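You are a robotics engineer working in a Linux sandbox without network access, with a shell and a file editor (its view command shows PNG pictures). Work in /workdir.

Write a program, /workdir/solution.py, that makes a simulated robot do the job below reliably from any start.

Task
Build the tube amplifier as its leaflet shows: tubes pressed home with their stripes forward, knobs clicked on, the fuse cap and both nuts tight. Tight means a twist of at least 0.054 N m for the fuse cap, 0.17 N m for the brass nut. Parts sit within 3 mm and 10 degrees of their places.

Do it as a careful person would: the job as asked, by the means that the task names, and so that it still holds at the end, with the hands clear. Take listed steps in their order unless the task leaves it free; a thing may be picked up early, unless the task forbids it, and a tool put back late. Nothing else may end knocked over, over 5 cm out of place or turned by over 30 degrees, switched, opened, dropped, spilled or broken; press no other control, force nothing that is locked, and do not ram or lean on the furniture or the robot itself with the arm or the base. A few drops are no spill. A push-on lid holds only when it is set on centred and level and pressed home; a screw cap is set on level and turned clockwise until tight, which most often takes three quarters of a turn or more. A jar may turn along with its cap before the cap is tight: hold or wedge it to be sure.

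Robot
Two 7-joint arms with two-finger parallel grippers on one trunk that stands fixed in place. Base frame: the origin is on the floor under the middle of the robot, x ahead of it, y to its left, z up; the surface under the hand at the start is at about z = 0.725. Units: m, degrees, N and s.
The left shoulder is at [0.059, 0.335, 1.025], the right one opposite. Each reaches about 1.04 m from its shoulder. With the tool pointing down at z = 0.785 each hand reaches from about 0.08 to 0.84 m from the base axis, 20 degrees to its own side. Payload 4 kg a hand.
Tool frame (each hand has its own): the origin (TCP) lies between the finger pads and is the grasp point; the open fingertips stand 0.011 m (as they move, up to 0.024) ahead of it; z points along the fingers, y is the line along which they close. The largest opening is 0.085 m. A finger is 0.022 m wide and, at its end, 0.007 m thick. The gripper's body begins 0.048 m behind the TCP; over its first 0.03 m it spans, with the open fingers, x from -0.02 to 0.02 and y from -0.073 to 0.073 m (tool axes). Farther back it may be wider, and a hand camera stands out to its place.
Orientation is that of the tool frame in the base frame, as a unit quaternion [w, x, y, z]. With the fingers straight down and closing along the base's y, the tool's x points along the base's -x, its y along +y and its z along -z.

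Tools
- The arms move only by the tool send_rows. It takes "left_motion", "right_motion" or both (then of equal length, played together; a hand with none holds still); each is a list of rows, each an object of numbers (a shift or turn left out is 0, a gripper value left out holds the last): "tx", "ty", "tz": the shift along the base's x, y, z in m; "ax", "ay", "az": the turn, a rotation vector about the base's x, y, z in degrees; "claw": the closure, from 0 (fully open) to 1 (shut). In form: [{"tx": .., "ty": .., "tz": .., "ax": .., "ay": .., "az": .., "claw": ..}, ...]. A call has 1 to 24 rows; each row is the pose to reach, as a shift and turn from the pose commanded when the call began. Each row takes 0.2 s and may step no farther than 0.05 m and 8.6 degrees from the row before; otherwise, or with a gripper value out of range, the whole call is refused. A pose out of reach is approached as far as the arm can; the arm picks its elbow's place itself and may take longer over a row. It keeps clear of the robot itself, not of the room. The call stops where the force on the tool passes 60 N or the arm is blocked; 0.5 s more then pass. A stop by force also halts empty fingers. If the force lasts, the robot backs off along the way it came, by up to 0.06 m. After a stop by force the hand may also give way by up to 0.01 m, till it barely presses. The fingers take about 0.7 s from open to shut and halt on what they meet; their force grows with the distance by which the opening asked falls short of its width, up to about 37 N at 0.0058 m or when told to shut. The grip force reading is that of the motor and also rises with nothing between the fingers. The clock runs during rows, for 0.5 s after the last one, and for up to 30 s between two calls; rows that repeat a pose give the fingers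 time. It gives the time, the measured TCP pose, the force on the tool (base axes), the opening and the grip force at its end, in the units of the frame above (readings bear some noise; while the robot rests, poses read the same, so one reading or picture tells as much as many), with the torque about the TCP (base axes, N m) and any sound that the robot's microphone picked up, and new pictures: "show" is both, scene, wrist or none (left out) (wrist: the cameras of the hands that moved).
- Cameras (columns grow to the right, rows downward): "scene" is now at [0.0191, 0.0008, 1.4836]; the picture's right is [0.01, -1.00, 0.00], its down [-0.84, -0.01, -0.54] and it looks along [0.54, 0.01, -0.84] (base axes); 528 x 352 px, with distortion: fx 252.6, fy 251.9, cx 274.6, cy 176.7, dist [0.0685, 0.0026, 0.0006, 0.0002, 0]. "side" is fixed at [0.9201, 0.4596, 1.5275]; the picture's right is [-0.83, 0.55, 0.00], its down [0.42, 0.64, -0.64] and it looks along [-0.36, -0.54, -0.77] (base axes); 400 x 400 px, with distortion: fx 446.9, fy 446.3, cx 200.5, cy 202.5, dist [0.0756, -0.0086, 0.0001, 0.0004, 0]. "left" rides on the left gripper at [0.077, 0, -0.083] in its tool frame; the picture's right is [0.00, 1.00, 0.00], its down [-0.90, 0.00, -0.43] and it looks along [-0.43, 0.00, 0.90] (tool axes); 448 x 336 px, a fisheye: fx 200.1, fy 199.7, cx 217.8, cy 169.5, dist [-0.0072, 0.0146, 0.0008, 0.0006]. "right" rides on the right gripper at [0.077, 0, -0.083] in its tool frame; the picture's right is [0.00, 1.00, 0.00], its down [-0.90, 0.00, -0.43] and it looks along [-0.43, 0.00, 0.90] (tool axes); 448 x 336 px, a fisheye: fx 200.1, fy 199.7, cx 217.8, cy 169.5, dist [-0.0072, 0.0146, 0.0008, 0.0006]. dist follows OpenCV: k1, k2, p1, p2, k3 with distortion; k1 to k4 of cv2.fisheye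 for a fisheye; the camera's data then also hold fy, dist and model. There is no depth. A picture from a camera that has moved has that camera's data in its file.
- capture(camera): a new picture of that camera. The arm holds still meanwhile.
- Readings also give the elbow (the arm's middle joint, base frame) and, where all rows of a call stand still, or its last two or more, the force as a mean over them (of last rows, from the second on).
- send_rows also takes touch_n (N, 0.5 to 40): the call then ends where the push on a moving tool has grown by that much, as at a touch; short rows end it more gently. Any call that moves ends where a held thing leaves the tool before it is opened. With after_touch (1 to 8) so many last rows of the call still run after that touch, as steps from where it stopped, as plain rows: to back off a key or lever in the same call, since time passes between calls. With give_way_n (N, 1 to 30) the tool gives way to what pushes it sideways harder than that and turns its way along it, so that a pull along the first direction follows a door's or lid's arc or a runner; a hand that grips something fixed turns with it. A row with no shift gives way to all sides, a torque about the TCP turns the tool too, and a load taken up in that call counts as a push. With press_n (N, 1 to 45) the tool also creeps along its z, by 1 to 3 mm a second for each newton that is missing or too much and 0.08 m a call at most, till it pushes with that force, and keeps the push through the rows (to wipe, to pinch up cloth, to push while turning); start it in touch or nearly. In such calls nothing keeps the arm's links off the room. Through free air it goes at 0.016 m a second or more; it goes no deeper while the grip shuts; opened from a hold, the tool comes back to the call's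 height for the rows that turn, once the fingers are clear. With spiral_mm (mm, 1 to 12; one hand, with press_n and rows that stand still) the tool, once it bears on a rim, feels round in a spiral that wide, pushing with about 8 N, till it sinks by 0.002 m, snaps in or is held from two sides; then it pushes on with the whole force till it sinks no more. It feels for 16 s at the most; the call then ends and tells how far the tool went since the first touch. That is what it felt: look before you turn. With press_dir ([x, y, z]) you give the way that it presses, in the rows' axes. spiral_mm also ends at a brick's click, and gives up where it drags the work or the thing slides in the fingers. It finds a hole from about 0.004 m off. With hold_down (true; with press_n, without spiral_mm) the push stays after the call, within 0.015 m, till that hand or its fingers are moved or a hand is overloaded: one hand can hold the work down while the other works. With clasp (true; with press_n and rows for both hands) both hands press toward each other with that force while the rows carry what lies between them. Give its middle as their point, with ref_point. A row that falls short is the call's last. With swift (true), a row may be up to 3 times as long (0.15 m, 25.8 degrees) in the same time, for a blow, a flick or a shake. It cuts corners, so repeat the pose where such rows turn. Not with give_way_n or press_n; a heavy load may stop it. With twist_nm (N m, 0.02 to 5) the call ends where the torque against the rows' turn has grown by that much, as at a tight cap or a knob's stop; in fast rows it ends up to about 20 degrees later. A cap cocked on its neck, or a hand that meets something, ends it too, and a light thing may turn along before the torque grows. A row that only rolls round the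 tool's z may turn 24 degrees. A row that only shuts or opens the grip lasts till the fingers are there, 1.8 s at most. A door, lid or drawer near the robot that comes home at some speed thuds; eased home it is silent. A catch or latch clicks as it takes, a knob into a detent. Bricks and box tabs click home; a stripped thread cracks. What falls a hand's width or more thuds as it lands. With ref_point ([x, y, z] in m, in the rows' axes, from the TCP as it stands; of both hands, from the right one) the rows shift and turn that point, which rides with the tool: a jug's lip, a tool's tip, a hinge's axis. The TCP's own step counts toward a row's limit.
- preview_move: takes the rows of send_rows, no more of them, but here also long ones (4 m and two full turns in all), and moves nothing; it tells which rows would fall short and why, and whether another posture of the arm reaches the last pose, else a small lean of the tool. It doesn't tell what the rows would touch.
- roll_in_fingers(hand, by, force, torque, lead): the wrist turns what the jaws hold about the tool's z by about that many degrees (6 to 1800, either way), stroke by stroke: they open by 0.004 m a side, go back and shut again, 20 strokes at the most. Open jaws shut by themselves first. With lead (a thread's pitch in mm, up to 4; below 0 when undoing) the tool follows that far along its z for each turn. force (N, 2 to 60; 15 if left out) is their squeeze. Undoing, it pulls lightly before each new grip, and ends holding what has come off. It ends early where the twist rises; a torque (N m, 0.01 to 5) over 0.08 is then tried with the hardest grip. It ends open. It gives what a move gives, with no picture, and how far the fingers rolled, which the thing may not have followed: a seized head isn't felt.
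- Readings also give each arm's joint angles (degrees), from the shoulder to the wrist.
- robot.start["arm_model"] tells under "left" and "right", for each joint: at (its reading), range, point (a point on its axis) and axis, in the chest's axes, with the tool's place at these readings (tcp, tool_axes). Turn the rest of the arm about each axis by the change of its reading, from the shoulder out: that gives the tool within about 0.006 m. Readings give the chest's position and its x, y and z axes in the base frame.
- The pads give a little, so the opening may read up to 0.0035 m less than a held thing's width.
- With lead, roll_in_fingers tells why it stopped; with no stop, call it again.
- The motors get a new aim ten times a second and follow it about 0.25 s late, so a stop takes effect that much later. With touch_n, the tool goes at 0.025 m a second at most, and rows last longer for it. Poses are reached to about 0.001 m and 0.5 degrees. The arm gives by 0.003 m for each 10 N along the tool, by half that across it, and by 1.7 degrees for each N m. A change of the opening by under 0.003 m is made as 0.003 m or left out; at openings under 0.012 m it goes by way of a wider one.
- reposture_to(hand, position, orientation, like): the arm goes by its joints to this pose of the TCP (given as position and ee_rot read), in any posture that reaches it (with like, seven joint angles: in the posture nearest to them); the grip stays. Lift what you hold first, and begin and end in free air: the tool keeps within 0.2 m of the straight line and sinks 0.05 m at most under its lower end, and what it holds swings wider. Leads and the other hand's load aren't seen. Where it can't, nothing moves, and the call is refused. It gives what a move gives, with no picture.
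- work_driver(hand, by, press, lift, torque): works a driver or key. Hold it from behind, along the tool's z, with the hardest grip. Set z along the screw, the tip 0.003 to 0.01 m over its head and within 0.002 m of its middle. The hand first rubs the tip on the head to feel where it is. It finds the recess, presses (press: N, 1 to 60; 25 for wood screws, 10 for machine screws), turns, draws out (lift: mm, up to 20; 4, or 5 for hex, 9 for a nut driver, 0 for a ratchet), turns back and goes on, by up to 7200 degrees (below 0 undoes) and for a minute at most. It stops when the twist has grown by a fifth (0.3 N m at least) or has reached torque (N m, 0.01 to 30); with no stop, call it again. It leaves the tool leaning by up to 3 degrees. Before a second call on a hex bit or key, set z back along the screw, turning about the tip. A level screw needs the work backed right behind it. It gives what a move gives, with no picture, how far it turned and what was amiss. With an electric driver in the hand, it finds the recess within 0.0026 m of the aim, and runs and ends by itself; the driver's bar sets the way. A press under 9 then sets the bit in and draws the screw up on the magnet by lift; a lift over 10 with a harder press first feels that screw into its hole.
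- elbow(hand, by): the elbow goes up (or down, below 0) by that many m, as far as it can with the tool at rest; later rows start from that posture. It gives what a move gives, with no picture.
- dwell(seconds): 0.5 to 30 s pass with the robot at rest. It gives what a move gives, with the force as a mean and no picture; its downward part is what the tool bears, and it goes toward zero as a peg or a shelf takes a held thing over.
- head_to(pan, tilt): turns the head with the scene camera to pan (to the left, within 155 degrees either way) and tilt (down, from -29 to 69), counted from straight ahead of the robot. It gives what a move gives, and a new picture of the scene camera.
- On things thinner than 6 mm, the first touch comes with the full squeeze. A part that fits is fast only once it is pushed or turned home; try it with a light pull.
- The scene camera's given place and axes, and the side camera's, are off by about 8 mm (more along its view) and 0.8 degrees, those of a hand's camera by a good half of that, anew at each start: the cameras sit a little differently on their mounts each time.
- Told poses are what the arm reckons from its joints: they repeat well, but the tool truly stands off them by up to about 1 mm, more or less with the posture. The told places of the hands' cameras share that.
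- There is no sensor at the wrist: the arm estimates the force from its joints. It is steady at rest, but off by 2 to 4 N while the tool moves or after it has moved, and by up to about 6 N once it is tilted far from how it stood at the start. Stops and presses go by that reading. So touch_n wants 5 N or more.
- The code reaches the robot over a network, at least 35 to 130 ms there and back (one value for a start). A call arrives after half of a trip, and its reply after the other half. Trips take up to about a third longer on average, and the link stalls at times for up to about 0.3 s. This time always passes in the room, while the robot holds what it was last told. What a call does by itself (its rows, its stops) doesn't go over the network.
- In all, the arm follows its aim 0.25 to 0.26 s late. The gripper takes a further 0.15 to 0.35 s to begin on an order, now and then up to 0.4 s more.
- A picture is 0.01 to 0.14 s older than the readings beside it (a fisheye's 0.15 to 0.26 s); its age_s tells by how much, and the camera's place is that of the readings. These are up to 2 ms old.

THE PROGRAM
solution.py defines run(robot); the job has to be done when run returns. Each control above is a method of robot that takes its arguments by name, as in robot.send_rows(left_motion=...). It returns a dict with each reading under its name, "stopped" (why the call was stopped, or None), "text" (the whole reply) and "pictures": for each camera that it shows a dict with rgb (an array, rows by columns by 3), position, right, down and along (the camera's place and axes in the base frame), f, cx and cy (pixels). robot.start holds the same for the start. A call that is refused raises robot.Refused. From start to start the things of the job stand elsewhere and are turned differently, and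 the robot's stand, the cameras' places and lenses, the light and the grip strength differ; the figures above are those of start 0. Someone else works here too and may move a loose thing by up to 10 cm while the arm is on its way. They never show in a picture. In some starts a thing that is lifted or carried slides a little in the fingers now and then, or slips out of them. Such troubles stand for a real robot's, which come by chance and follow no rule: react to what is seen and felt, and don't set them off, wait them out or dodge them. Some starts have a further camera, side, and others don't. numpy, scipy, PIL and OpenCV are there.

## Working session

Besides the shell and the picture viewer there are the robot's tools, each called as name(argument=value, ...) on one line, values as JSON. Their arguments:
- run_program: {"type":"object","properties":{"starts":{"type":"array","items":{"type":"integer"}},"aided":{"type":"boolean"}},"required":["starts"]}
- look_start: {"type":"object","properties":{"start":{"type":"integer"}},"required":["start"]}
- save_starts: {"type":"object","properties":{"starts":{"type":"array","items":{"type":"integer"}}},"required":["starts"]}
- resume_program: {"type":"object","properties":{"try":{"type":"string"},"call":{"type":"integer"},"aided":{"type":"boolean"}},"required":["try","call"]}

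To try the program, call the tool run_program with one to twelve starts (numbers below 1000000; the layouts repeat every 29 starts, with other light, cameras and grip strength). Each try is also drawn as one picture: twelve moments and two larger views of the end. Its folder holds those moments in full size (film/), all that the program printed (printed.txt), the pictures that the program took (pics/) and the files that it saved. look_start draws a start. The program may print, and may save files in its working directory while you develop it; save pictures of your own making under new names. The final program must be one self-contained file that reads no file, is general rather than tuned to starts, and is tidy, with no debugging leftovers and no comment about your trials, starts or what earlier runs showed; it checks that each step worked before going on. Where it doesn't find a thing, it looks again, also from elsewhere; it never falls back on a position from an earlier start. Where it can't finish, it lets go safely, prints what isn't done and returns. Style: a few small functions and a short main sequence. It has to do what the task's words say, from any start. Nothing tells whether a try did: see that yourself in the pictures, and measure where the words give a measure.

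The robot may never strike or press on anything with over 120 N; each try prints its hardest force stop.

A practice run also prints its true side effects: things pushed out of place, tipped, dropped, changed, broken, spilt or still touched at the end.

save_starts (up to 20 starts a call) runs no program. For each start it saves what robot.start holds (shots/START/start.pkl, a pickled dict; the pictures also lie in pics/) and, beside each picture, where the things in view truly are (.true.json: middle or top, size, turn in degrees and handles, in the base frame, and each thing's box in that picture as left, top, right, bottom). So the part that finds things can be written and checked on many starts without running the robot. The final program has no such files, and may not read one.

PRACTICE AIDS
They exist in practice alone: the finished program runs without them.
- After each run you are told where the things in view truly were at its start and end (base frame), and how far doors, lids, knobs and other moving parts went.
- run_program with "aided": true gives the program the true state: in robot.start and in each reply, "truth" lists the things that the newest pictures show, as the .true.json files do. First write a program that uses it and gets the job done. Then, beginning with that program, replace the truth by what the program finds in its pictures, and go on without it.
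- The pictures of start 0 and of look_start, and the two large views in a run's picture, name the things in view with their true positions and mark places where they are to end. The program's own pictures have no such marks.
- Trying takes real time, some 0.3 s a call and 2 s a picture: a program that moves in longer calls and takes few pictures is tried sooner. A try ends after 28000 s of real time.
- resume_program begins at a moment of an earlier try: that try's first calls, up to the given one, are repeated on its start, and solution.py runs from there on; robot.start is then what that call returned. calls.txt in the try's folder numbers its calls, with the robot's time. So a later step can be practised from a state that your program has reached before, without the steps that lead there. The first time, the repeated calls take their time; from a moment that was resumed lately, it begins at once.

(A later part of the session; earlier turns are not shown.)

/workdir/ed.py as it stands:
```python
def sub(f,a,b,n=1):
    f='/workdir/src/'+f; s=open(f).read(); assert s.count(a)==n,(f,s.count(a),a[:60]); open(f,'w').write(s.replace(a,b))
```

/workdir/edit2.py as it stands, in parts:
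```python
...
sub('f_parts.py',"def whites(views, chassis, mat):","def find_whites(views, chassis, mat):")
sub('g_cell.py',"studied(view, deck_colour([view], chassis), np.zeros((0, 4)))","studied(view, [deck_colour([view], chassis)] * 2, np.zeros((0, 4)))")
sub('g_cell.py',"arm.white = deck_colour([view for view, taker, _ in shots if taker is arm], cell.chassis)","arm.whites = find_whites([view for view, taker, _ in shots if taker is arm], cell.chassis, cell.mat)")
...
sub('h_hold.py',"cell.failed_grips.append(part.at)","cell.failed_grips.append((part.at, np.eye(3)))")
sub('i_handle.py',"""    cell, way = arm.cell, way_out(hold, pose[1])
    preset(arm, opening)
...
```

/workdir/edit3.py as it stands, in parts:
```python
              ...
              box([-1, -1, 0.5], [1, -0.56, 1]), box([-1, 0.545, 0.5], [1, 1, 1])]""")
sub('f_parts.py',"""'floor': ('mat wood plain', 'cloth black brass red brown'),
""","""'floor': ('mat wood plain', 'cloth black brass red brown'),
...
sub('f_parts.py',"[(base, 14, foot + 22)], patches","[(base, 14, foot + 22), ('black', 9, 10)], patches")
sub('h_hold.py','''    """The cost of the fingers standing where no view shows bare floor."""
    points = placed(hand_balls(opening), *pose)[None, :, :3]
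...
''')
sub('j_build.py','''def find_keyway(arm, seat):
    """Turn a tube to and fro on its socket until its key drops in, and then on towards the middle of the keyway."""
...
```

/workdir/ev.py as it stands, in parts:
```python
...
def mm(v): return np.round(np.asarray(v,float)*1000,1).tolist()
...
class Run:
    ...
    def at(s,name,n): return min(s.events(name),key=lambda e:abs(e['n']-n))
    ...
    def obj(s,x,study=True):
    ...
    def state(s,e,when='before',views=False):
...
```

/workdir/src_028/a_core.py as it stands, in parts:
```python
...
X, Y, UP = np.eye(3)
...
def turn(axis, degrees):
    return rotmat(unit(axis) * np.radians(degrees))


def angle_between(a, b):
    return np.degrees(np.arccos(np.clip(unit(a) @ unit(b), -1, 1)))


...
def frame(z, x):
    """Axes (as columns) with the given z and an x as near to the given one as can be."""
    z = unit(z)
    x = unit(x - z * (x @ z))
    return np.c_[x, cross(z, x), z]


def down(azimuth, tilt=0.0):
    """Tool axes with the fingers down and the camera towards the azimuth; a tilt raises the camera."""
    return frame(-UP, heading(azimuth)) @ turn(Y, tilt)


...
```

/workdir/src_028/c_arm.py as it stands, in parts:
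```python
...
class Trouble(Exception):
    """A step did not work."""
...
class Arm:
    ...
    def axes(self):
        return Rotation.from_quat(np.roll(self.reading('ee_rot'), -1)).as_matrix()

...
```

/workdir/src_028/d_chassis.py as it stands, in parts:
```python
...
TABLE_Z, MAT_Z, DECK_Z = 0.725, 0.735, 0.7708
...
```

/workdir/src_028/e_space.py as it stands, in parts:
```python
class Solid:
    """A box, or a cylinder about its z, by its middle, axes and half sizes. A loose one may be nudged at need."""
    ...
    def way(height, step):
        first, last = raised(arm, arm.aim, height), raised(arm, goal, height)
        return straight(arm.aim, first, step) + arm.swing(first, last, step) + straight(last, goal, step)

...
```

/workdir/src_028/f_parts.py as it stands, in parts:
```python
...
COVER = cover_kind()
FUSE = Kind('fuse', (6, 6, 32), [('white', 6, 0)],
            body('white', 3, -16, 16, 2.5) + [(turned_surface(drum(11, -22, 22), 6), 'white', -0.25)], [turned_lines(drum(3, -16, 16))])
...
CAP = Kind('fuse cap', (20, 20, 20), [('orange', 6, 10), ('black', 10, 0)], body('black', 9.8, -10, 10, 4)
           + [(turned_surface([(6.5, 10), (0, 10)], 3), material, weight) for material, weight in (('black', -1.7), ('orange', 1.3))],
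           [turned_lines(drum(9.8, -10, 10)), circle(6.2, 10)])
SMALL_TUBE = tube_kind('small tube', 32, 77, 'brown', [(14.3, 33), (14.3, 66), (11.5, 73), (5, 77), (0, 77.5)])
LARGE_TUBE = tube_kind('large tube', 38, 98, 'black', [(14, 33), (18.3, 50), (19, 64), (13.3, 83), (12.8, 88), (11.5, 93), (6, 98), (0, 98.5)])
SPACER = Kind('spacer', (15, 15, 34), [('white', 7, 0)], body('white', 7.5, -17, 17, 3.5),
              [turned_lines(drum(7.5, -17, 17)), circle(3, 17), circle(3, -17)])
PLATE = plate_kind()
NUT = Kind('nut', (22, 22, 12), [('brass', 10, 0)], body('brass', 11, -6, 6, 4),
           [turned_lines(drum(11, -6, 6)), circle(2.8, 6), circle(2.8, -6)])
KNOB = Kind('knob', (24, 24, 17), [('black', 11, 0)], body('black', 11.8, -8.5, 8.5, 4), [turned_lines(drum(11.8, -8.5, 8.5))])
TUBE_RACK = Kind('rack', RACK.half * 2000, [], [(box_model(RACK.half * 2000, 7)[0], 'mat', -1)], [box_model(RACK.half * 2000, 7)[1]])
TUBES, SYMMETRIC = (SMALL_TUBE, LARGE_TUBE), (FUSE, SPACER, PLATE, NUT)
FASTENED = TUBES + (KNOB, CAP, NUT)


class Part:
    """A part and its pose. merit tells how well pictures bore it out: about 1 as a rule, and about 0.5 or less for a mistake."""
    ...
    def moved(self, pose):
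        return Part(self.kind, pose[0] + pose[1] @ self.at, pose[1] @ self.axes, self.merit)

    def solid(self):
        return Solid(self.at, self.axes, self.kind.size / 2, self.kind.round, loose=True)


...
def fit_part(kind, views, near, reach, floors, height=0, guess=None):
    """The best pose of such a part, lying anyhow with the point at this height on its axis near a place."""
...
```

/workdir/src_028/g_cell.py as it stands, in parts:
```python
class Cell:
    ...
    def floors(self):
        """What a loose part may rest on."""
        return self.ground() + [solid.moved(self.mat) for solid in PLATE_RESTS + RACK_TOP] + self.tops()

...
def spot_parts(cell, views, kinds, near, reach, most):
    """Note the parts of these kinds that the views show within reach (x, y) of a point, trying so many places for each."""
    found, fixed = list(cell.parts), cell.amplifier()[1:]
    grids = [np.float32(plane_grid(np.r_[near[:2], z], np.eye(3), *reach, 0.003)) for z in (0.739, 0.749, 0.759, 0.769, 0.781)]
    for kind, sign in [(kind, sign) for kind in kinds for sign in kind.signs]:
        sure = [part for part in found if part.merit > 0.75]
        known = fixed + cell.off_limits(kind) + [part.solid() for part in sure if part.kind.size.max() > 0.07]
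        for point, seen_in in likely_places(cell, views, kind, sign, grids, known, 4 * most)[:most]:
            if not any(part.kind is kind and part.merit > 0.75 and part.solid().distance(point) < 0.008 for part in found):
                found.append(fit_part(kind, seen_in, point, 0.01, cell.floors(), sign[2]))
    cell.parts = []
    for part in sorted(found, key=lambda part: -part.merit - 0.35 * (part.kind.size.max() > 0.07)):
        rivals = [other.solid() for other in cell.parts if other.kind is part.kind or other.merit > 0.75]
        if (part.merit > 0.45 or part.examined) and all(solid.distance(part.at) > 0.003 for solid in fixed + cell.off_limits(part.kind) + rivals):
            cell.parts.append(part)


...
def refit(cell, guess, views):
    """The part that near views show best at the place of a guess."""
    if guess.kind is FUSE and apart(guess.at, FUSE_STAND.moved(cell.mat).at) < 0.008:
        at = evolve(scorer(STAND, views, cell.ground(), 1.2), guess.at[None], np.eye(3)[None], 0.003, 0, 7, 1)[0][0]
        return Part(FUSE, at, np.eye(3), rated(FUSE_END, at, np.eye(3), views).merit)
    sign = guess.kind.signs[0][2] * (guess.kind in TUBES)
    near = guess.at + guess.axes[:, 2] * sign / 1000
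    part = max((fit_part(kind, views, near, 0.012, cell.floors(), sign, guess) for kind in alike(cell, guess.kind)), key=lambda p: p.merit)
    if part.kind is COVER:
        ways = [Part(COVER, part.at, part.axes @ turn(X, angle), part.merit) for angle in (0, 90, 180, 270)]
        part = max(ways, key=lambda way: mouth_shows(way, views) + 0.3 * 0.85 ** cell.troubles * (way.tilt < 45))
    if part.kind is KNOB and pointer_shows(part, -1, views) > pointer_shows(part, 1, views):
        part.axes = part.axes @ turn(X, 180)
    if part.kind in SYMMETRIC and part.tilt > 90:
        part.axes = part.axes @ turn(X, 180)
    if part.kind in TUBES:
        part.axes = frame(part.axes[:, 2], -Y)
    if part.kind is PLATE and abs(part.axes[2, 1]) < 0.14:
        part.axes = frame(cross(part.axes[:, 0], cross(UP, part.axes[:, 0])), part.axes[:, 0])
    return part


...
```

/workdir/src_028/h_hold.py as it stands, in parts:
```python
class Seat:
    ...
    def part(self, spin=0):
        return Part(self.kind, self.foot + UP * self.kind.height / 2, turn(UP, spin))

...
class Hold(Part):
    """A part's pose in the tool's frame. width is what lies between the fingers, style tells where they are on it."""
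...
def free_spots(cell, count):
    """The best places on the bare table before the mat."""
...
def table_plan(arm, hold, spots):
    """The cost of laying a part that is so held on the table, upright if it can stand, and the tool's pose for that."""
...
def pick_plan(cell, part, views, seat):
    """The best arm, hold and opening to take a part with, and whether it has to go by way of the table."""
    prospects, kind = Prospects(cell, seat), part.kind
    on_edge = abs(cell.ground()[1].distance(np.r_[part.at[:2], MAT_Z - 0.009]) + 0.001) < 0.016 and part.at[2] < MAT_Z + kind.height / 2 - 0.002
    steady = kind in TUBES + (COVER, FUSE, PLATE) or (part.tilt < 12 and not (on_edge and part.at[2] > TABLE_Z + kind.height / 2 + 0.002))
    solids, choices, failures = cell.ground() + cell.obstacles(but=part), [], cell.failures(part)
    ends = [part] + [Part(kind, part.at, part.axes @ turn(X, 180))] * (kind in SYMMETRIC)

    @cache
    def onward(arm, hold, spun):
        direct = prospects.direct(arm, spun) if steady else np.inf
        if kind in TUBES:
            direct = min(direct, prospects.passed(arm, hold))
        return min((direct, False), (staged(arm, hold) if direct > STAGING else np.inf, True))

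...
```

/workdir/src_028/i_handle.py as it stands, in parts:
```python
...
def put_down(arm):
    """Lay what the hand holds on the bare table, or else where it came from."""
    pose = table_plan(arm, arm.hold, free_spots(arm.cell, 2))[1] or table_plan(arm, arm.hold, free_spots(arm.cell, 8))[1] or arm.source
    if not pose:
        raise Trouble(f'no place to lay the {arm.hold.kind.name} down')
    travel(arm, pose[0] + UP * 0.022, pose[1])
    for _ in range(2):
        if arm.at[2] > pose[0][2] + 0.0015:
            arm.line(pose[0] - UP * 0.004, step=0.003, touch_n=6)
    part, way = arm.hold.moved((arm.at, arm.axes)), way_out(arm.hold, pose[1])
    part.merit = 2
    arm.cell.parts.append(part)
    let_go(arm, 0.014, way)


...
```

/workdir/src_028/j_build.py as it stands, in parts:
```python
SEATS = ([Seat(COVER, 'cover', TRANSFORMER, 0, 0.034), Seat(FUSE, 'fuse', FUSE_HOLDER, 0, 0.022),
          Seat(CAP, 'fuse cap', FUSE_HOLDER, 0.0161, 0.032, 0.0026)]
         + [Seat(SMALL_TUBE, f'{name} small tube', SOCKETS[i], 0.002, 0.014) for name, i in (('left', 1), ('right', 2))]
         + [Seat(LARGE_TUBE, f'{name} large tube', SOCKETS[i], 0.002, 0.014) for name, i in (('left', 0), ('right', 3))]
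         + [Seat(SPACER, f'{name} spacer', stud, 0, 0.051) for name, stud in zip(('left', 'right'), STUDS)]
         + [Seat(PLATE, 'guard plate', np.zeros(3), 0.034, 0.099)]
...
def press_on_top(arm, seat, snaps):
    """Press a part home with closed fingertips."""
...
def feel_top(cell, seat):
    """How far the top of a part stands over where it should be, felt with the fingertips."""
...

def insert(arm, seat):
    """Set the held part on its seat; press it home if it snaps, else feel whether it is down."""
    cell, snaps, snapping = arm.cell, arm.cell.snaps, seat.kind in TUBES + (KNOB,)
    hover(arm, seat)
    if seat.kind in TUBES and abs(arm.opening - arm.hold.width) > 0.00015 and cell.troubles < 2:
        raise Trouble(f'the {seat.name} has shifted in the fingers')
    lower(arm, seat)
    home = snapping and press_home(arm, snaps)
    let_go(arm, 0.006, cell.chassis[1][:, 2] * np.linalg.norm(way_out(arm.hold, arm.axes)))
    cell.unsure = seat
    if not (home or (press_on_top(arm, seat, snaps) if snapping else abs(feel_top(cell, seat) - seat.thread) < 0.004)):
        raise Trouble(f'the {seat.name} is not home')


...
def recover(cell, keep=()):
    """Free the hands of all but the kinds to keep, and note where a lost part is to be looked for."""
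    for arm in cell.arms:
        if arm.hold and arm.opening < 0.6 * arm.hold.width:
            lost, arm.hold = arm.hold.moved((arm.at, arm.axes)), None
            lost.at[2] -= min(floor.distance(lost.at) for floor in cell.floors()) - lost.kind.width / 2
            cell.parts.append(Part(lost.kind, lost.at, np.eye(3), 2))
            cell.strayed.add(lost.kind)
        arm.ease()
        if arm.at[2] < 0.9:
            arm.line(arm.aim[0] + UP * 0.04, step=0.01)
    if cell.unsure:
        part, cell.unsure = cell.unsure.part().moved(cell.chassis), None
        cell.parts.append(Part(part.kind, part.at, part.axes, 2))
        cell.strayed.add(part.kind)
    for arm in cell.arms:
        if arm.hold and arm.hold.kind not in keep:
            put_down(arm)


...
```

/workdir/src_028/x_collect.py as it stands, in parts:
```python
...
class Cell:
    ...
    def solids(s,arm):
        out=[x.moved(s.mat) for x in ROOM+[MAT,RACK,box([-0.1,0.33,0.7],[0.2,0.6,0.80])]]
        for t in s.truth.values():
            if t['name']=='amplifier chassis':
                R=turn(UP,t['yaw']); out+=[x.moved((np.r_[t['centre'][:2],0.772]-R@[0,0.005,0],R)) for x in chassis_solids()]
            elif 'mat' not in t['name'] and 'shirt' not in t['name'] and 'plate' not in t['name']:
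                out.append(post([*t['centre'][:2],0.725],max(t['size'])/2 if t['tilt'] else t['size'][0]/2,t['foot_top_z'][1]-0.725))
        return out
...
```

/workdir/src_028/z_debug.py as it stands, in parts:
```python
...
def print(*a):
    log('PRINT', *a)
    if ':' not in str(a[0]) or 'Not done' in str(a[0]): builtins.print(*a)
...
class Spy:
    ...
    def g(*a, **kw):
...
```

```bash
cd /workdir && cat > p1.py <<'EOF'
from ed import sub
sub('f_parts.py',"TUBES, SYMMETRIC = (SMALL_TUBE, LARGE_TUBE), (FUSE, SPACER, PLATE, NUT)","TUBES, SYMMETRIC = (SMALL_TUBE, LARGE_TUBE), (FUSE, SPACER, PLATE)")
sub('f_parts.py',"""    def solid(self):
        return Solid(self.at, self.axes, self.kind.size / 2, self.kind.round, loose=True)
""","""    def upturned(self):
        return Part(self.kind, self.at, self.axes @ turn(X, 180), self.merit)

    def righted(self, up):
        \"\"\"If both ends look alike, the part with that one taken for its top which points more this way.\"\"\"
        return self.upturned() if self.kind in SYMMETRIC + (NUT,) and self.axes[:, 2] @ up < 0 else self

    def solid(self):
        return Solid(self.at, self.axes, self.kind.size / 2, self.kind.round, loose=True)
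""")
sub('g_cell.py',"found.append(fit_part(kind, seen_in, point, 0.01, cell.floors(), sign[2]))","found.append(fit_part(kind, seen_in, point, 0.01, cell.floors(), sign[2]).righted(UP))")
sub('g_cell.py',"""        part.axes = part.axes @ turn(X, 180)
    if part.kind in SYMMETRIC and part.tilt > 90:
        part.axes = part.axes @ turn(X, 180)
""","""        part = part.upturned()
""")
sub('g_cell.py',"""part.axes[:, 0])), part.axes[:, 0])
    return part
""","""part.axes[:, 0])), part.axes[:, 0])
    return part.righted(UP + 2 * guess.axes[:, 2] * (part.kind is NUT))
""")
sub('h_hold.py',"ends = [part] + [Part(kind, part.at, part.axes @ turn(X, 180))] * (kind in SYMMETRIC)","ends = [part] + [part.upturned()] * (kind in SYMMETRIC)")
sub('j_build.py',"""    cell.unsure = seat
    if not (home or (press_on_top(arm, seat, snaps) if snapping else abs(feel_top(cell, seat) - seat.thread) < 0.004)):
        raise Trouble(f'the {seat.name} is not home')
""","""    cell.unsure = seat.part().moved(cell.chassis)
    if not (home or (press_on_top(arm, seat, snaps) if snapping else rests_on_seat(cell, seat))):
        raise Trouble(f'the {seat.name} is not home')
""")
sub('j_build.py',"""def insert(arm, seat):
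""","""def rests_on_seat(cell, seat):
    \"\"\"Whether a part is down on its seat or its thread. A nut that slides past the thread is upside down.\"\"\"
    height = feel_top(cell, seat)
    if seat.kind is NUT and abs(height) < 0.002:
        cell.unsure = cell.unsure.upturned()
    return abs(height - seat.thread) < 0.004


def insert(arm, seat):
""")
sub('j_build.py',"part, cell.unsure = cell.unsure.part().moved(cell.chassis), None","part, cell.unsure = cell.unsure, None")
EOF
python p1.py && sed -n 250,272p src/g_cell.py && cat > t39.py <<'EOF'
from ev import *
r=Run(28,128); e=r.at('refit',1055); c=r.state(e); _,g,V=r.obj(e['args']); g=g.upturned(); p=refit(c,g,V); print(mm(p.at),p.tilt,p.merit)
for k in range(4):
    c.parts=[q for q in c.parts if q.kind is not NUT]+[p]; t0=time.time()
    arm,h,pose,op,st=pick_plan(c,p,V,c.seats[0]); print(arm.name,h.style,h.lean,mm(h.at),angle_between(pose[1][:,2],-UP),op,st,time.time()-t0)
    if not st: break
    cost,pose=table_plan(arm,h,free_spots(c,2)); p=h.moved(pose); print(' laid',cost,mm(p.at),p.tilt,angle_between(pose[1][:,2],-UP))
    z=p.axes[:,2]; 
    if abs(z[2])>0.48: p=Part(NUT,np.r_[p.at[:2],TABLE_Z+0.006],frame(UP*np.sign(z[2]),X),1)
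    else: p=Part(NUT,np.r_[p.at[:2],TABLE_Z+0.011],frame(z*[1,1,0],UP),1)
    print(' rests',p.tilt)
EOF
python t39.py
```

```text
def refit(cell, guess, views):
    """The part that near views show best at the place of a guess."""
    if guess.kind is FUSE and apart(guess.at, FUSE_STAND.moved(cell.mat).at) < 0.008:
        at = evolve(scorer(STAND, views, cell.ground(), 1.2), guess.at[None], np.eye(3)[None], 0.003, 0, 7, 1)[0][0]
        return Part(FUSE, at, np.eye(3), rated(FUSE_END, at, np.eye(3), views).merit)
    sign = guess.kind.signs[0][2] * (guess.kind in TUBES)
    near = guess.at + guess.axes[:, 2] * sign / 1000
    part = max((fit_part(kind, views, near, 0.012, cell.floors(), sign, guess) for kind in alike(cell, guess.kind)), key=lambda p: p.merit)
    if part.kind is COVER:
        ways = [Part(COVER, part.at, part.axes @ turn(X, angle), part.merit) for angle in (0, 90, 180, 270)]
        part = max(ways, key=lambda way: mouth_shows(way, views) + 0.3 * 0.85 ** cell.troubles * (way.tilt < 45))
    if part.kind is KNOB and pointer_shows(part, -1, views) > pointer_shows(part, 1, views):
        part = part.upturned()
    if part.kind in TUBES:
        part.axes = frame(part.axes[:, 2], -Y)
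    if part.kind is PLATE and abs(part.axes[2, 1]) < 0.14:
        part.axes = frame(cross(part.axes[:, 0], cross(UP, part.axes[:, 0])), part.axes[:, 0])
    return part.righted(UP + 2 * guess.axes[:, 2] * (part.kind is NUT))


def examine(cell, guess):
    """Look closely at a guess from three sides, two of them those that tell which way up it lies; look round it if it is poor."""
    arm, distance = nearer_arm(cell, guess.at), min(0.15 + 0.5 * guess.kind.size.max(), 0.22)
[624.3, 55.4, 817.6] 176.28648833454105 1.1267168236173954
left top -139.99999999985997 [0.0, 0.0, 25.2] 39.19680827465325 0.042499999999999996 True 17.82425808906555
 laid 6.234567901229932 [389.2, 129.0, 735.9] 90.00000000005001 49.999999999906116
 rests 90.0
left top 39.99999999996 [0.0, 0.0, 25.2] 50.00000000013617 0.042499999999999996 True 17.498714208602905
 laid 1.624060876894648 [369.2, -211.0, 731.0] 0.00011459347208369784 40.00000000005659
 rests 0.00011459347208369784
right top -29.999999999969994 [0.0, 0.0, 25.2] 30.000000000156067 0.042499999999999996 False 10.773841857910156
```

```bash
cd /workdir && cat > p1.py <<'EOF'
from ed import sub
sub('f_parts.py',"FASTENED = TUBES + (KNOB, CAP, NUT)\n","FASTENED = TUBES + (KNOB, CAP, NUT)\nHANDLED = 2  # The merit of a part that a hand has just left.\n")
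sub('g_cell.py',"""    return part.righted(UP + 2 * guess.axes[:, 2] * (part.kind is NUT))
""","""    remembered = part.kind is NUT and (guess.examined or guess.merit == HANDLED)
    return part.righted(UP + 2 * guess.axes[:, 2] * remembered)
""")
sub('i_handle.py',"part.merit = 2","part.merit = HANDLED")
sub('j_build.py',"Part(lost.kind, lost.at, np.eye(3), 2)","Part(lost.kind, lost.at, np.eye(3), HANDLED)")
sub('j_build.py',"Part(part.kind, part.at, part.axes, 2)","Part(part.kind, part.at, part.axes, HANDLED)")
EOF
python p1.py && python names.py; cat > mkresume.py <<'EOF'
# python mkresume.py RUN START EVENT N  -> /workdir/res.py (appended after z_debug)
import sys,pickle,base64,zlib
from ev import *
run,start,name,n=int(sys.argv[1]),int(sys.argv[2]),sys.argv[3],int(sys.argv[4])
r=Run(run,start); e=r.at(name,n); S=e['before']
print('resume at call',e['n0'])
blob=base64.b85encode(zlib.compress(pickle.dumps(dict(S=S,start={k:r.start[k] for k in ('arm_model','chest position')}),protocol=4))).decode()
open('res.py','w').write('''
import base64, zlib
_D = pickle.loads(zlib.decompress(base64.b85decode(%r)))
_K = {k.name: k for k in (COVER, FUSE, CAP, SMALL_TUBE, LARGE_TUBE, SPACER, PLATE, NUT, KNOB)}
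def _obj(x):
    if isinstance(x, tuple) and x and isinstance(x[0], str):
        if x[0] == 'Hold': return Hold(_K[x[1]], *x[2:])
        if x[0] == 'Part': return Part(_K[x[1]], *x[2:])
        if x[0] == 'Seat': return next(q for q in SEATS if q.name == x[1])
    return [_obj(e) for e in x] if isinstance(x, list) else x
def get_ready(c):
    S = _D['S']
    c.mat, c.chassis, c.parts, c.seats, c.failed_grips = (_obj(S[k]) for k in ('mat', 'chassis', 'parts', 'seats', 'failed_grips'))
    c.fitted = [x for q in SEATS if q not in c.seats for x in q.solids()]
    for a, d in zip(c.arms, S['arms']): a.aim, a.hold, a.mount, a.whites = tuple(d['aim']), _obj(d['hold']), d['mount'], d['white']
    c.table, c.strayed = S['table'], {_K[k] for k in S['strayed']}
    %s
_run2 = run
def run(robot):
    for k, v in _D['start'].items(): robot.start.setdefault(k, v)
    _run2(robot)
'''%(blob,sys.argv[5] if len(sys.argv)>5 else 'pass'))
EOF
python mkresume.py 28 128 fit 1412 "del c.seats[1:]" && ./build.sh debug res.py; sed -n 1010,1014p runs/028_start128/calls.txt
```

```text
unused []
resume at call 1012
built 2204
1010 2059.1 s send_rows
1011 2060.3 s send_rows
1012 2061.5 s send_rows
1013 2063.4 s send_rows
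1014 2067.2 s send_rows
```

resume_program(try="028_start128", call=1012, aided=true)

```text
start 128: the program ran to its end; ended at 2570 s after 245 calls; force stops 0; side effects: none; picture: runs/029_start128/film.png
truly, at the start (base frame, m): amplifier chassis middle [0.526, -0.007, 0.775], turned 35.0 degrees; transformer cover middle [0.557, 0.22, 0.755], turned -98.0 degrees; guard plate middle [0.756, 0.011, 0.749], turned -89.0 degrees; spacer middle [0.73, -0.287, 0.732], turned -178.0 degrees; spacer middle [0.747, -0.14, 0.752], turned 62.0 degrees; large tube middle [0.836, 0.251, 0.744], turned -33.0 degrees; large tube middle [0.763, 0.19, 0.787], turned -89.0 degrees; small tube middle [0.649, 0.314, 0.741], turned 97.0 degrees; small tube middle [0.71, 0.341, 0.74], turned -10.0 degrees; brass nut middle [0.604, -0.192, 0.741], turned 169.0 degrees; brass nut middle [0.771, -0.186, 0.741], turned 168.0 degrees; amplifier knob middle [0.67, -0.28, 0.733], turned 136.0 degrees; amplifier knob middle [0.539, -0.181, 0.743], turned 72.0 degrees; amplifier knob middle [0.713, -0.182, 0.743], turned 13.0 degrees; fuse cap middle [0.597, -0.228, 0.745], turned -92.0 degrees; green work mat middle [0.661, 0.009, 0.738], turned -89.0 degrees
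truly, at the end (base frame, m): amplifier chassis middle [0.527, -0.007, 0.775], turned 34.0 degrees; transformer cover middle [0.474, 0.017, 0.786], turned 34.0 degrees; guard plate middle [0.528, -0.012, 0.805], turned 34.0 degrees; spacer middle [0.625, 0.054, 0.79], turned 123.0 degrees; spacer middle [0.433, -0.078, 0.78], turned -160.0 degrees; large tube middle [0.58, 0.025, 0.821], turned 35.0 degrees; large tube middle [0.475, -0.048, 0.816], turned 34.0 degrees; small tube middle [0.51, -0.024, 0.807], turned 35.0 degrees; small tube middle [0.546, 0.001, 0.809], turned 35.0 degrees; brass nut middle [0.624, 0.055, 0.818], turned -161.0 degrees; brass nut middle [0.431, -0.078, 0.808], turned 113.0 degrees; amplifier knob middle [0.67, -0.28, 0.733], turned 136.0 degrees; amplifier knob middle [0.54, -0.181, 0.743], turned 72.0 degrees; amplifier knob middle [0.713, -0.182, 0.743], turned 13.0 degrees; fuse cap middle [0.559, 0.076, 0.796], turned 122.0 degrees; folded orange t-shirt middle [0.643, -0.441, 0.756], turned -89.0 degrees
The amplifier is built.
t 2570 calls 245 real 2049 cpu 65 rss 158
```

```bash
cd /workdir; grep -v "twist_nm" runs/029_start128/log.txt | grep "PRINT\|< refit\|< pick_plan\|< feel_top\|put_down\|< screw\|< track" | cut -c1-220
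```

```text
[11 2081s]   < refit <nut [655.6, -216.9, 739.7] tilt 0 m 1.04> cpu 0.5 err [0.6, 1.1, -1.3] tilt 0/180 yaw -163/-35.0
[11 2081s]  < pick_plan (right <hold nut top lean 0 at [0.0, 0.0, 22.7]> ([0.656, -0.217, 0.762] z[-0.0, 0.0, -1.0]) 0.042 False) cpu 2.9 
[22 2106s]    < track_chassis True cpu 0.2 ('chassis err [-0.0, -0.2, -0.4] yaw 35.1/35.0 tilt 2.9/3', ['<hold nut top lean 0 at [0.0, 0.0, 21.9]> err [-1.0, 0.9, -0.8] tilt 3/177 yaw 110/-123.0'])
[32 2123s]   < feel_top 0.000 cpu 0.1 ('0.1 mm', 'err [-0.4, 1.7, -27.5] tilt 3/177 yaw 35/-123.0')
[32 2123s]  PRINT right nut: the right nut is not home
[46 2149s]   < refit <nut [624.6, 55.6, 817.7] tilt 176 m 1.14> cpu 0.9 err [0.6, -0.4, -0.3] tilt 176/177 yaw -94/-122.0
[46 2149s]  < pick_plan (left <hold nut top lean -140 at [0.0, 0.0, 25.2]> ([0.632, 0.069, 0.838] z[-0.31, -0.53, -0.79]) 0.042 True) cpu 17.5 
[54 2180s]  > put_down left
[60 2195s]  < put_down  cpu 0.8 
[72 2217s]   < refit <nut [388.9, 130.3, 736.4] tilt 90 m 1.09> cpu 0.7 err [-0.1, 0.3, 0.4] tilt 90/90 yaw 149/60.0
[72 2217s]  < pick_plan (left <hold nut top lean 40 at [0.0, 0.0, 25.2]> ([0.378, 0.114, 0.753] z[0.43, 0.63, -0.64]) 0.042 True) cpu 20.2 
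[79 2250s]  > put_down left
[87 2266s]  < put_down  cpu 0.5 
[100 2286s]   < refit <nut [470.2, 190.8, 731.0] tilt 1 m 1.10> cpu 0.6 err [0.2, -0.2, -0.0] tilt 1/0 yaw 158/79.0
[100 2286s]  < pick_plan (left <hold nut top lean 0 at [0.0, 0.0, 22.7]> ([0.47, 0.191, 0.754] z[0.01, -0.01, -1.0]) 0.042 False) cpu 5.9 
[112 2318s]    < track_chassis True cpu 0.2 ('chassis err [0.1, -0.1, -0.4] yaw 34.9/35.0 tilt 2.9/3', ['<hold nut top lean 0 at [0.3, 0.0, 21.8]> err [0.0, 0.3, 0.4] tilt 3/2 yaw -70/-149.0'])
[125 2355s]   < feel_top 0.006 cpu 0.2 ('6.5 mm', 'err [0.9, 0.6, -26.5] tilt 3/2 yaw 35/-149.0')
[237 2553s]   < screw True cpu 1.1 
[243 2565s]   < feel_top 0.000 cpu 0.2 ('0.5 mm', 'err [0.9, 0.6, -26.5] tilt 3/2 yaw 35/-149.0')
[245 2570s] PRINT The amplifier is built.
```

```bash
cd /workdir && cp -r src src_029 && cat src/a_core.py src/b_view.py src/d_chassis.py src/e_space.py
```

```text
from copy import copy
from functools import cache
from itertools import product

import cv2
import numpy as np
from scipy import ndimage
from scipy.spatial.transform import Rotation

X, Y, UP = np.eye(3)


def unit(v):
    v = np.asarray(v, float)
    return v / (np.linalg.norm(v, axis=-1, keepdims=True) + 1e-12)


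def cross(a, b):
    return np.array([a[1] * b[2] - a[2] * b[1], a[2] * b[0] - a[0] * b[2], a[0] * b[1] - a[1] * b[0]])


def rotmat(w):
    return cv2.Rodrigues(np.asarray(w, float))[0]


def rotvec(R):
    return Rotation.from_matrix(R).as_rotvec()


def turn(axis, degrees):
    return rotmat(unit(axis) * np.radians(degrees))


def angle_between(a, b):
    return np.degrees(np.arccos(np.clip(unit(a) @ unit(b), -1, 1)))


def angle_about(axis, a, b):
    """The turn about the axis that takes a to b, in degrees."""
    return np.degrees(np.arctan2(cross(a, b) @ axis, a @ b - (a @ axis) * (b @ axis)))


def wrap(degrees):
    return (degrees + 180) % 360 - 180


def heading(degrees):
    return np.array([np.cos(np.radians(degrees)), np.sin(np.radians(degrees)), 0.0])


def frame(z, x):
    """Axes (as columns) with the given z and an x as near to the given one as can be."""
    z = unit(z)
    x = unit(x - z * (x @ z))
    return np.c_[x, cross(z, x), z]


def down(azimuth, tilt=0.0):
    """Tool axes with the fingers down and the camera towards the azimuth; a tilt raises the camera."""
    return frame(-UP, heading(azimuth)) @ turn(Y, tilt)


def inverse(at, axes):
    return -axes.T @ at, axes.T


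def apart(a, b):
    """The level distance of two points."""
    return np.hypot(a[0] - b[0], a[1] - b[1])


class View:
    """A picture and its camera. mount (turn, shift in the camera's axes) corrects the told pose."""

    def __init__(self, picture, mount):
        self.rgb = picture['rgb'].astype(np.float32)
        self.told_at = np.array(picture['position'], float)
        self.told_axes = frame(picture['along'], np.array(picture['right'], float))
        self.focal = np.array([picture['f'], picture['fy']])
        self.centre = np.array([picture['cx'], picture['cy']])
        self.dist = np.array(picture['dist'], float)
        self.fisheye = picture['model'] == 'fisheye'
        self.mount = mount

    def pose(self, mount=None):
        mount = self.mount if mount is None else mount
        return self.told_at + self.told_axes @ mount[3:], self.told_axes @ rotmat(mount[:3])

    def moved(self, pose):
        view = copy(self)
        view.told_at, view.told_axes = pose[0] + pose[1] @ self.told_at, pose[1] @ self.told_axes
        return view

    def project(self, points, mount=None):
        at, axes, k, focal, centre = (v.astype(points.dtype) for v in (*self.pose(mount), self.dist, self.focal, self.centre))
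        c = (points - at) @ axes
        if self.fisheye:
            radius = np.hypot(c[..., 0], c[..., 1]) + 1e-9
            angle = np.arctan2(radius, c[..., 2])
            s = angle * angle
            scale = angle * (1 + s * (k[0] + s * (k[1] + s * (k[2] + s * k[3])))) / radius
        else:
            depth = np.maximum(c[..., 2], 1e-3)
            s = (c[..., 0] ** 2 + c[..., 1] ** 2) / depth ** 2
            scale = (1 + s * (k[0] + s * k[1])) / depth
        return c[..., :2] * scale[..., None] * focal + centre

    def sample(self, points, image=None):
        """The picture's colours at a grid of points."""
        uv = self.project(points).astype(np.float32)
        return cv2.remap(self.rgb if image is None else image, uv[..., 0], uv[..., 1], cv2.INTER_LINEAR)

    def shows(self, points):
        """Whether points lie well inside the picture."""
        uv = self.project(points)
        inside = (uv > 4).all(-1) & (uv < np.array(self.rgb.shape[1::-1]) - 5).all(-1)
        return inside & ((np.linalg.norm(uv - self.centre, axis=-1) < 205) | (not self.fisheye))


# The chassis's frame: origin on its top plate amid the sockets, x to the right, y to the back.
TABLE_Z, MAT_Z, DECK_Z = 0.725, 0.735, 0.7708
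DECK_X, DECK_FRONT, DECK_BACK = 0.1292, -0.0695, 0.0795
SOCKETS = [np.array([x, 0, 0.014]) for x in (-0.064, -0.022, 0.022, 0.064)]
SHAFTS = [np.array([x, -0.047, 0]) for x in (-0.060, 0, 0.060)]
STUDS = [np.array([x, 0, 0.051]) for x in (-0.117, 0.117)]
FUSE_HOLDER = np.array([0.075, 0.055, 0.022])
TRANSFORMER = np.array([-0.030, 0.055, 0.034])

PIN_HOLES = np.array([0.0088 * heading(a) for a in np.arange(22.5, 360, 45)])
DIAL_TICKS = np.array([0.0155 * heading(a) for a in np.arange(-45, 226, 27)])
SPOTS = ([(p, PIN_HOLES, 0.04) for p in SOCKETS] + [(p, DIAL_TICKS, 0.012) for p in SHAFTS]
         + [(np.array([p[0], -0.0218, 0]), np.zeros((1, 3)), 0.06) for p in SOCKETS])
EDGES = ([(np.array([s * DECK_X, y, -0.0006]), s * X) for s in (-1, 1) for y in np.r_[-0.06:-0.01:4j, 0.015:0.07:4j]]
         + [(np.array([x, DECK_FRONT, -0.001]), -Y) for x in (-0.12, -0.1, -0.08, -0.04, -0.02, 0.02, 0.04, 0.08, 0.1, 0.12)]
         + [(np.array([x, DECK_BACK, -0.0008]), Y) for x in np.r_[-0.12:-0.09:3j, 0.02:0.12:7j]])


def plane_grid(at, axes, half_x, half_y, cell):
    """Points of a plane; rows run along its y, columns along its x."""
    xs, ys = (np.arange(-round(h / cell), round(h / cell) + 1) * cell for h in (half_x, half_y))
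    return at + xs[None, :, None] * axes[:, 0] + ys[:, None, None] * axes[:, 1]


def match_pattern(image, grid, pattern, half, yaws):
    """The best place and yaw of pattern(x, y) in a picture of a level grid, and its score."""
    cell = grid[0, 1, 0] - grid[0, 0, 0]
    best = (-np.inf,)
    for yaw in yaws:
        local = plane_grid(np.zeros(3), turn(UP, -yaw), half, half, cell)
        template = pattern(local[..., 0], local[..., 1]).astype(np.float32)
        score = cv2.filter2D(image, -1, template / np.abs(template).sum(), borderType=cv2.BORDER_CONSTANT)
        if score.max() > best[0]:
            best = (score.max(), grid[np.unravel_index(score.argmax(), score.shape)], yaw)
    return best


def deck_pattern(x, y):
    """Light where the top plate is, dark just round it and at the transformer and the fuse holder."""
    outside = np.maximum(np.abs(x) - DECK_X, np.maximum(DECK_FRONT - y, y - DECK_BACK))
    dark = (((outside > 0) & (outside < 0.012)) | (np.hypot(x - FUSE_HOLDER[0], y - FUSE_HOLDER[1]) < 0.009)
            | ((np.abs(x - TRANSFORMER[0]) < 0.034) & (np.abs(y - TRANSFORMER[1]) < 0.02)))
    light = (outside < 0) & ~dark & ((outside > -0.02) | (y > 0.025))
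    return light / light.sum() - dark / dark.sum()


def search_chassis(view, near, reach, yaws, cell):
    grid = plane_grid(np.r_[near[:2], DECK_Z], np.eye(3), reach + 0.17, reach + 0.17, cell)
    blue = view.sample(grid)[..., 2]
    _, at, yaw = match_pattern(np.minimum(blue / np.percentile(blue, 93), 1), grid, deck_pattern, 0.17, yaws)
    return at, turn(UP, yaw)


def find_spot(view, at, axes, dots, least, reach):
    """The pixel where a group of dark dots best fits, near a point of the chassis."""
    cell, margin = 0.0003, np.abs(dots).max() + 0.004
    grid = plane_grid(at, axes, margin + reach, margin + reach, cell)
    patch = np.log(view.sample(grid)[..., 1] + 8)
    darkness = np.clip(cv2.GaussianBlur(patch, (0, 0), 7) - cv2.GaussianBlur(patch, (0, 0), 2), -3 * least, 5 * least)
    middle, n = len(grid) // 2, int(reach / cell)
    shifts = np.round(dots[:, :2] / cell).astype(int) + middle
    score = np.mean([darkness[v - n:v + n + 1, u - n:u + n + 1] for u, v in shifts], 0)
    v, u = np.unravel_index(score.argmax(), score.shape)
    if score.max() > least and 0 < min(u, v) and max(u, v) < 2 * n:
        weight = np.maximum(score - 0.8 * score.max(), 0) * (np.hypot(*np.ogrid[-v:2 * n + 1 - v, -u:2 * n + 1 - u]) < 4)
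        v, u = (np.array(ndimage.center_of_mass(weight)) - n) * cell
        return view.project(at + axes @ [u, v, 0])


def find_edge(view, at, outward, along, reach):
    """The pixel where the light top plate ends, and the edge's normal in the picture."""
    grid = plane_grid(at, np.c_[outward, along], reach + 0.002, 0.004, 0.0002)
    profile = ((view.sample(grid)[..., 2] / 255) ** 2.2).mean(0)
    drop = -ndimage.gaussian_filter1d(profile, 3, order=1)
    i = drop.argmax()
    if 9 < i < len(drop) - 10 and profile[i + 10] < 0.7 * profile[i - 10] and profile[i - 10] > 0.03:
        point = grid[len(grid) // 2, i]
        tangent = unit(view.project(point + 0.002 * along) - view.project(point))
        return view.project(point), np.array([-tangent[1], tangent[0]])


def chassis_marks(view, pose, reach, in_sight):
    """Rows (point of the chassis, its pixel, the direction in which that pixel is known), and how many could be had."""
    at, axes = pose
    spots, edges = ([mark for mark in marks if in_sight(view, at + axes @ mark[0])] for marks in (SPOTS, EDGES))
    rows = []
    for point, dots, least in spots:
        pixel = find_spot(view, at + axes @ point, axes, dots, least, reach)
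        if pixel is not None:
            rows += [np.r_[point, pixel, direction] for direction in np.eye(2) * (1.5 if len(dots) > 1 else 1)]
    for point, outward in edges:
        found = find_edge(view, at + axes @ point, axes @ outward, axes @ cross(UP, outward), reach)
        rows += [np.r_[point, found[0], 0.6 * found[1]]] if found else []
    return np.reshape(rows, (-1, 7)), 2 * len(spots) + len(edges)


def fit_chassis(views, marks, pose, spread, mounts=()):
    """The pose that fits the marks best, and how many of them agree. spread tells how far it may turn and shift.
    The cameras' mounts that are given are fitted in place, and each view may be a little off on its own."""
    scale = np.r_[spread, np.tile([0.01] * 3 + [0.004] * 3, len(mounts)), np.tile([0.0012] * 3 + [0.0004] * 3, len(views))]
    x = np.r_[np.zeros(6), np.ravel(mounts), np.zeros(6 * len(views))]

    def misses(view, rows, change):
        points = pose[0] + change[3:6] + rows[:, :3] @ (rotmat(change[:3]) @ pose[1]).T
        return np.sum((view.project(points, view.mount + change[6:]) - rows[:, 3:5]) * rows[:, 5:], 1)

    for tolerance in (5, 3, 2, 1, 0.5, 0.4, 0.4):
        normal, agreeing = np.diag((0.3 / scale) ** 2), 0
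        slope = normal @ x
        for number, (view, rows) in enumerate(zip(views, marks), 1 + len(mounts)):
            blocks = [0, number] + [i + 1 for i, mount in enumerate(mounts) if mount is view.mount]
            index = (6 * np.array(blocks)[:, None] + np.arange(6)).ravel()
            miss = misses(view, rows, x[index[:12]])
            J = np.array([misses(view, rows, x[index[:12]] + step) - miss for step in 1e-6 * np.eye(12)]) / 1e-6
            J = np.r_[J, J[6:]][:len(index)]
            weighted = J / (1 + (miss / tolerance) ** 2)
            normal[np.ix_(index, index)] += weighted @ J.T
            slope[index] += weighted @ miss
            agreeing += np.sum(np.abs(miss) < 1)
        x -= np.linalg.solve(normal, slope)
        for mount, fitted in zip(mounts, x[6:].reshape(-1, 6)):
            mount[:] = fitted
    return (pose[0] + x[3:6], rotmat(x[:3]) @ pose[1]), agreeing


def deck_colour(views, pose):
    points = pose[0] + np.array([[[x, y, 0] for x in (-0.1, -0.09, 0.09, 0.1) for y in (-0.05, -0.03, 0.03)]]) @ pose[1].T
    return np.median(np.concatenate([view.sample(points)[view.shows(points)] for view in views]), 0)


class Solid:
    """A box, or a cylinder about its z, by its middle, axes and half sizes. A loose one may be nudged at need."""

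    def __init__(self, at, axes, half, cylinder=False, loose=False):
        self.at, self.axes, self.half = np.asarray(at, float), axes, np.asarray(half, float)
        self.cylinder, self.loose = cylinder, loose

    def moved(self, pose):
        return Solid(pose[0] + pose[1] @ self.at, pose[1] @ self.axes, self.half, self.cylinder, self.loose)

    def distance(self, points):
        local = (points - self.at) @ self.axes
        if self.cylinder:
            beyond = np.stack([np.hypot(local[..., 0], local[..., 1]), np.abs(local[..., 2])], -1) - self.half[1:]
        else:
            beyond = np.abs(local) - self.half
        return np.linalg.norm(np.maximum(beyond, 0), axis=-1) + np.minimum(beyond.max(-1), 0)


def box(low, high):
    return Solid(np.add(low, high) / 2, np.eye(3), np.subtract(high, low) / 2)


def post(foot, radius, height):
    return Solid(np.asarray(foot) + UP * height / 2, np.eye(3), [radius, radius, abs(height) / 2], True)


def hand_balls(opening):
    """Balls (x, y, z, radius in the tool's frame) that fill the gripper, its camera and the wrist."""
    y, tip = opening / 2, tip_ahead(opening)
    half = [(x, y + 0.0035, tip - back, 0.0042) for x in (-0.0078, 0, 0.0078) for back in (0.0035, 0.011, 0.019, 0.027)]
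    half += [(x, y + out, tip - back, 0.009) for x in (-0.007, 0.007)
             for out, back in ((0.007, 0.038), (0.012, 0.048), (0.023, 0.049))]
    half += [(x, out, z, 0.012) for x in (-0.009, 0.009)
             for out, z in ((0.008, -0.060), (y / 2 + 0.018, tip - 0.062), (y / 2 + 0.040, tip - 0.066))]
    half += [(0, y / 4 + 0.047, -0.085, 0.017), (-0.05, 0.009, -0.074, 0.014), (-0.048, 0.008, -0.094, 0.015),
             (0.082, 0.013, -0.099, 0.02), (0.08, 0.032, -0.101, 0.018), (0.058, 0.02, -0.118, 0.024)]
    middle = [(0, 0, -0.094, 0.037), (0, 0, -0.12, 0.042), (0, 0, -0.16, 0.047), (0, 0, -0.21, 0.05),
              (0, 0, -0.26, 0.06), (0, 0, -HAND, 0.08)]
    return np.vstack([half, np.multiply(half, [1, -1, 1, 1]), middle])


def placed(balls, at, axes):
    return np.c_[at + balls[:, :3] @ axes.T, balls[:, 3]]


def hand_solids(arm):
    return [solid.moved((arm.at, arm.axes)) for solid in (
        box([-0.012, -arm.opening / 2 - 0.008, -0.02], [0.012, arm.opening / 2 + 0.008, 0.024]),
        box([-0.021, -0.073, -0.1], [0.021, 0.073, -0.015]), box([-0.064, -0.025, -0.11], [0, 0.025, -0.06]),
        box([0, -0.05, -0.14], [0.102, 0.05, -0.079]), post([0, 0, -0.06], 0.05, -0.33))]


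def carried_balls(arm):
    """Balls that fill the hand and what it holds."""
    balls = hand_balls(arm.opening)
    if arm.hold:
        size = arm.hold.kind.size
        radius, long = np.median(size) / 2, size.argmax()
        along = np.linspace(-1, 1, 9) * (size[long] / 2 - radius / 2)
        balls = np.r_[balls, np.c_[arm.hold.at + along[:, None] * arm.hold.axes[:, long], np.full(9, radius)]]
    return balls


def clearances(balls, poses, solids):
    """For each pose of the tool (rows) and each solid (columns), the least gap between the balls and the solid."""
    points = np.array([at + balls[:, :3] @ axes.T for at, axes in poses])
    low, high = points.min((0, 1)), points.max((0, 1))
    gaps = np.full((len(poses), len(solids)), 0.05)
    for i, solid in enumerate(solids):
        if np.linalg.norm(solid.at - np.clip(solid.at, low, high)) < np.linalg.norm(solid.half) + 0.1:
            gaps[:, i] = np.minimum(0.05, (solid.distance(points) - balls[:, 3]).min(1))
    return gaps


OVER_DECK = box([-0.137, DECK_FRONT, -0.035], [0.137, DECK_BACK, 0.05])


def chassis_solids():
    return ([box([-0.137, DECK_FRONT - 0.002, -0.035], [0.137, DECK_BACK, 0]),
             box(TRANSFORMER - [0.034, 0.018, TRANSFORMER[2]], TRANSFORMER + [0.034, 0.018, 0]),
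             post(FUSE_HOLDER, 0.007, -FUSE_HOLDER[2])]
            + [post(p, 0.018, -p[2]) for p in SOCKETS] + [post(p, 0.003, -p[2]) for p in STUDS]
            + [post(p, 0.003, 0.015) for p in SHAFTS])


# The mat's frame: origin under its middle on the floor, x away from the robot, y to the left.
GROUND = [box([-1, -1, 0.5], [1, 1, TABLE_Z]), box([-0.14, -0.27, TABLE_Z], [0.14, 0.27, MAT_Z])]
PLATE_RESTS = [box([0.06, y - 0.004, MAT_Z], [0.13, y + 0.004, 0.747]) for y in (-0.09, 0.09)]
RACK = box([-0.004, 0.157, MAT_Z], [0.128, 0.265, 0.751])
RACK_TOP = [box([low, 0.158, MAT_Z], [high, 0.264, 0.751]) for low, high in ((-0.003, 0.009), (0.031, 0.094), (0.116, 0.127))]
FUSE_STAND = post([0.105, -0.24, MAT_Z], 0.009, 0.012)
ROOM = [box([-1, -0.8, 0.5], [1, -0.58, 2]), box([0.24, -0.6, 1.15], [0.5, 0.6, 1.4]),
        Solid([0.262, 0, 0.85], turn(Y, 27), [0.02, 0.212, 0.155])]
OFF_LIMITS = [box([0.177, -0.235, 0.5], [0.6, 0.235, 1]), box([0.11, -1, 0.5], [1, -0.36, 1]),
              box([-1, -1, 0.5], [-0.395, 1, 1]), box([0.35, -1, 0.5], [1, 1, 1]),
              box([-1, -1, 0.5], [1, -0.56, 1]), box([-1, 0.545, 0.5], [1, 1, 1])]
LEAFLET_FOOT = box([0.168, -0.2, 0.5], [0.2, 0.2, 1])
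CLUTTER = [box([-0.17, side * 0.45 - 0.17, 0.5], [0.45, side * 0.45 + 0.17, 0.785]) for side in (-1, 1)]
UNSEEN = box([-2, -2, 0], [2, 2, 0.83])


def raised(arm, pose, height):
    """The pose lifted to a height, and drawn towards the shoulder as far as the arm needs."""
    at, axes = pose
    at = np.r_[at[:2], max(at[2], height)]
    while at[2] > pose[0][2] and arm.joints_for(at, axes)[1] > 0.722:
        at = at + 0.005 * unit((arm.shoulder - at) * [1, 1, 0])
    return at, axes


def route(arm, goal):
    """Poses along the lowest way to a goal that clears everything known: up, across and down."""
    def way(height, step):
        first, last = raised(arm, arm.aim, height), raised(arm, goal, height)
        return straight(arm.aim, first, step) + arm.swing(first, last, step) + straight(last, goal, step)

    balls, solids = carried_balls(arm), [UNSEEN] + arm.cell.in_the_way() + hand_solids(arm.other)
    rise = np.r_[0.6, [0.2] * (len(solids) - 1)]
    ends = clearances(balls, [arm.aim, goal], solids) - 0.002
    best = (-np.inf, None)
    for height in (0, 0.80, 0.83, 0.86, 0.89, 0.92, 0.95, 0.99, 1.03, 1.08):
        poses = way(height, 0.012)
        away = np.linalg.norm(np.array([at for at, _ in poses])[:, None] - [arm.aim[0], goal[0]], axis=2)
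        spare = (clearances(balls, poses, solids) - np.minimum((ends + rise * away[..., None]).min(1), 0.02)).min()
        if spare > best[0] + 0.001:
            best = (spare, height)
        if spare >= 0:
            break
    return way(best[1], 0.045)


def parking(arm):
    return np.array([0.42, 0.36 * arm.side, 0.94]), down(-30 * arm.side)


def untangle(arm):
    """Go to the parking place by the joints."""
    arm.line(*raised(arm, arm.aim, 0.97))
    at, axes = parking(arm)
    arm.cell.reply = arm.robot.reposture_to(hand=arm.name, position=at.tolist(), like=arm.joints_for(at, axes)[0].tolist(),
                                            orientation=np.roll(Rotation.from_matrix(axes).as_quat(), 1).tolist())
    arm.aim = arm.at, arm.axes


def travel(arm, at, axes, alone=True):
    """Go to a pose; alone, the other arm first gets out of the way."""
    if alone:
        park(arm.other)
    for _ in range(3):
        if arm.tangled():
            untangle(arm)
        stopped = arm.glide(route(arm, (at, axes)))
        if rows_between((arm.at, arm.axes), (at, axes), 0.002, 1) > 1:
            arm.rest()
        if rows_between((arm.at, arm.axes), (at, axes), 0.003, 1.5) < 1:
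            return
        if stopped:
            break
    raise Trouble(f'the {arm.name} hand did not get to {at.round(3)}')


def preset(arm, opening):
    """Set empty fingers to an opening, after rising as far as they need to meet nothing."""
    if abs(arm.opening - opening) > 0.001:
        balls = np.vstack([hand_balls(each) for each in np.linspace(arm.opening, opening, 6)])
        poses = [raised(arm, arm.aim, arm.aim[0][2] + rise) for rise in np.arange(0, 0.12, 0.01)]
        gaps = clearances(balls, poses, arm.cell.obstacles() if arm.cell.chassis else GROUND).min(1)
        if first := np.argmax(np.minimum(gaps, 0.005)):
            arm.line(*poses[first], step=0.015)
        arm.set_opening(opening)


def park(arm):
    if np.linalg.norm(arm.at - parking(arm)[0]) > 0.01:
        travel(arm, *parking(arm), alone=False)


def screened(point, eye, screens):
    """How far the screens come into the sight of a point from the eye: 0 not at all, 1 and more where they hide it."""
    way = point + np.arange(0.012, 0.13, 0.008)[:, None] * unit(eye - point)
    return max([np.clip(1 - solid.distance(way).min() / 0.012, 0, 2) for solid in screens], default=0)


def viewpoint(arm, target, distance, azimuth=None, slant=10.0, unlike=(), screens=()):
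    """A clear, easy pose whose camera shows the target past the screens, from about this azimuth and slant,
    and not as the views unlike."""
    balls, solids, now = carried_balls(arm), arm.cell.in_the_way(), angle_about(UP, X, arm.aim[1][:, 0])
    wish = -UP if azimuth is None else -turn(cross(UP, heading(azimuth)), slant) @ UP
    choices = []
    for turned, lean, farther in product(range(0, 360, 15), (-28, -15, 0, 12, 25, 38, 50), (0, 0.03, 0.07, 0.13)):
        axes = down(turned, 25.5 - lean)
        along = axes @ CAMERA_ALONG
        cost = ((angle_between(along, wish) - slant * (azimuth is None)) / 12) ** 2 + (wrap(turned - now) / 150) ** 2
        cost += farther / 0.02 + sum(max(0, 32 - angle_between(along, target - view.told_at)) / 4 for view in unlike)
        choices.append((cost, target - axes @ CAMERA_AT - along * (distance + farther), axes))
    best = (np.inf, None)
    for cost, at, axes in sorted(choices, key=lambda choice: choice[0]):
        if cost < best[0]:
            cost += 2 * arm.strain(at, axes) + 9 * screened(target, at + axes @ CAMERA_AT, screens)
            if cost < best[0] and clearances(balls, [(at, axes)], solids).min() > 0.015:
                best = (cost, (at, axes))
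    return best[1]
```

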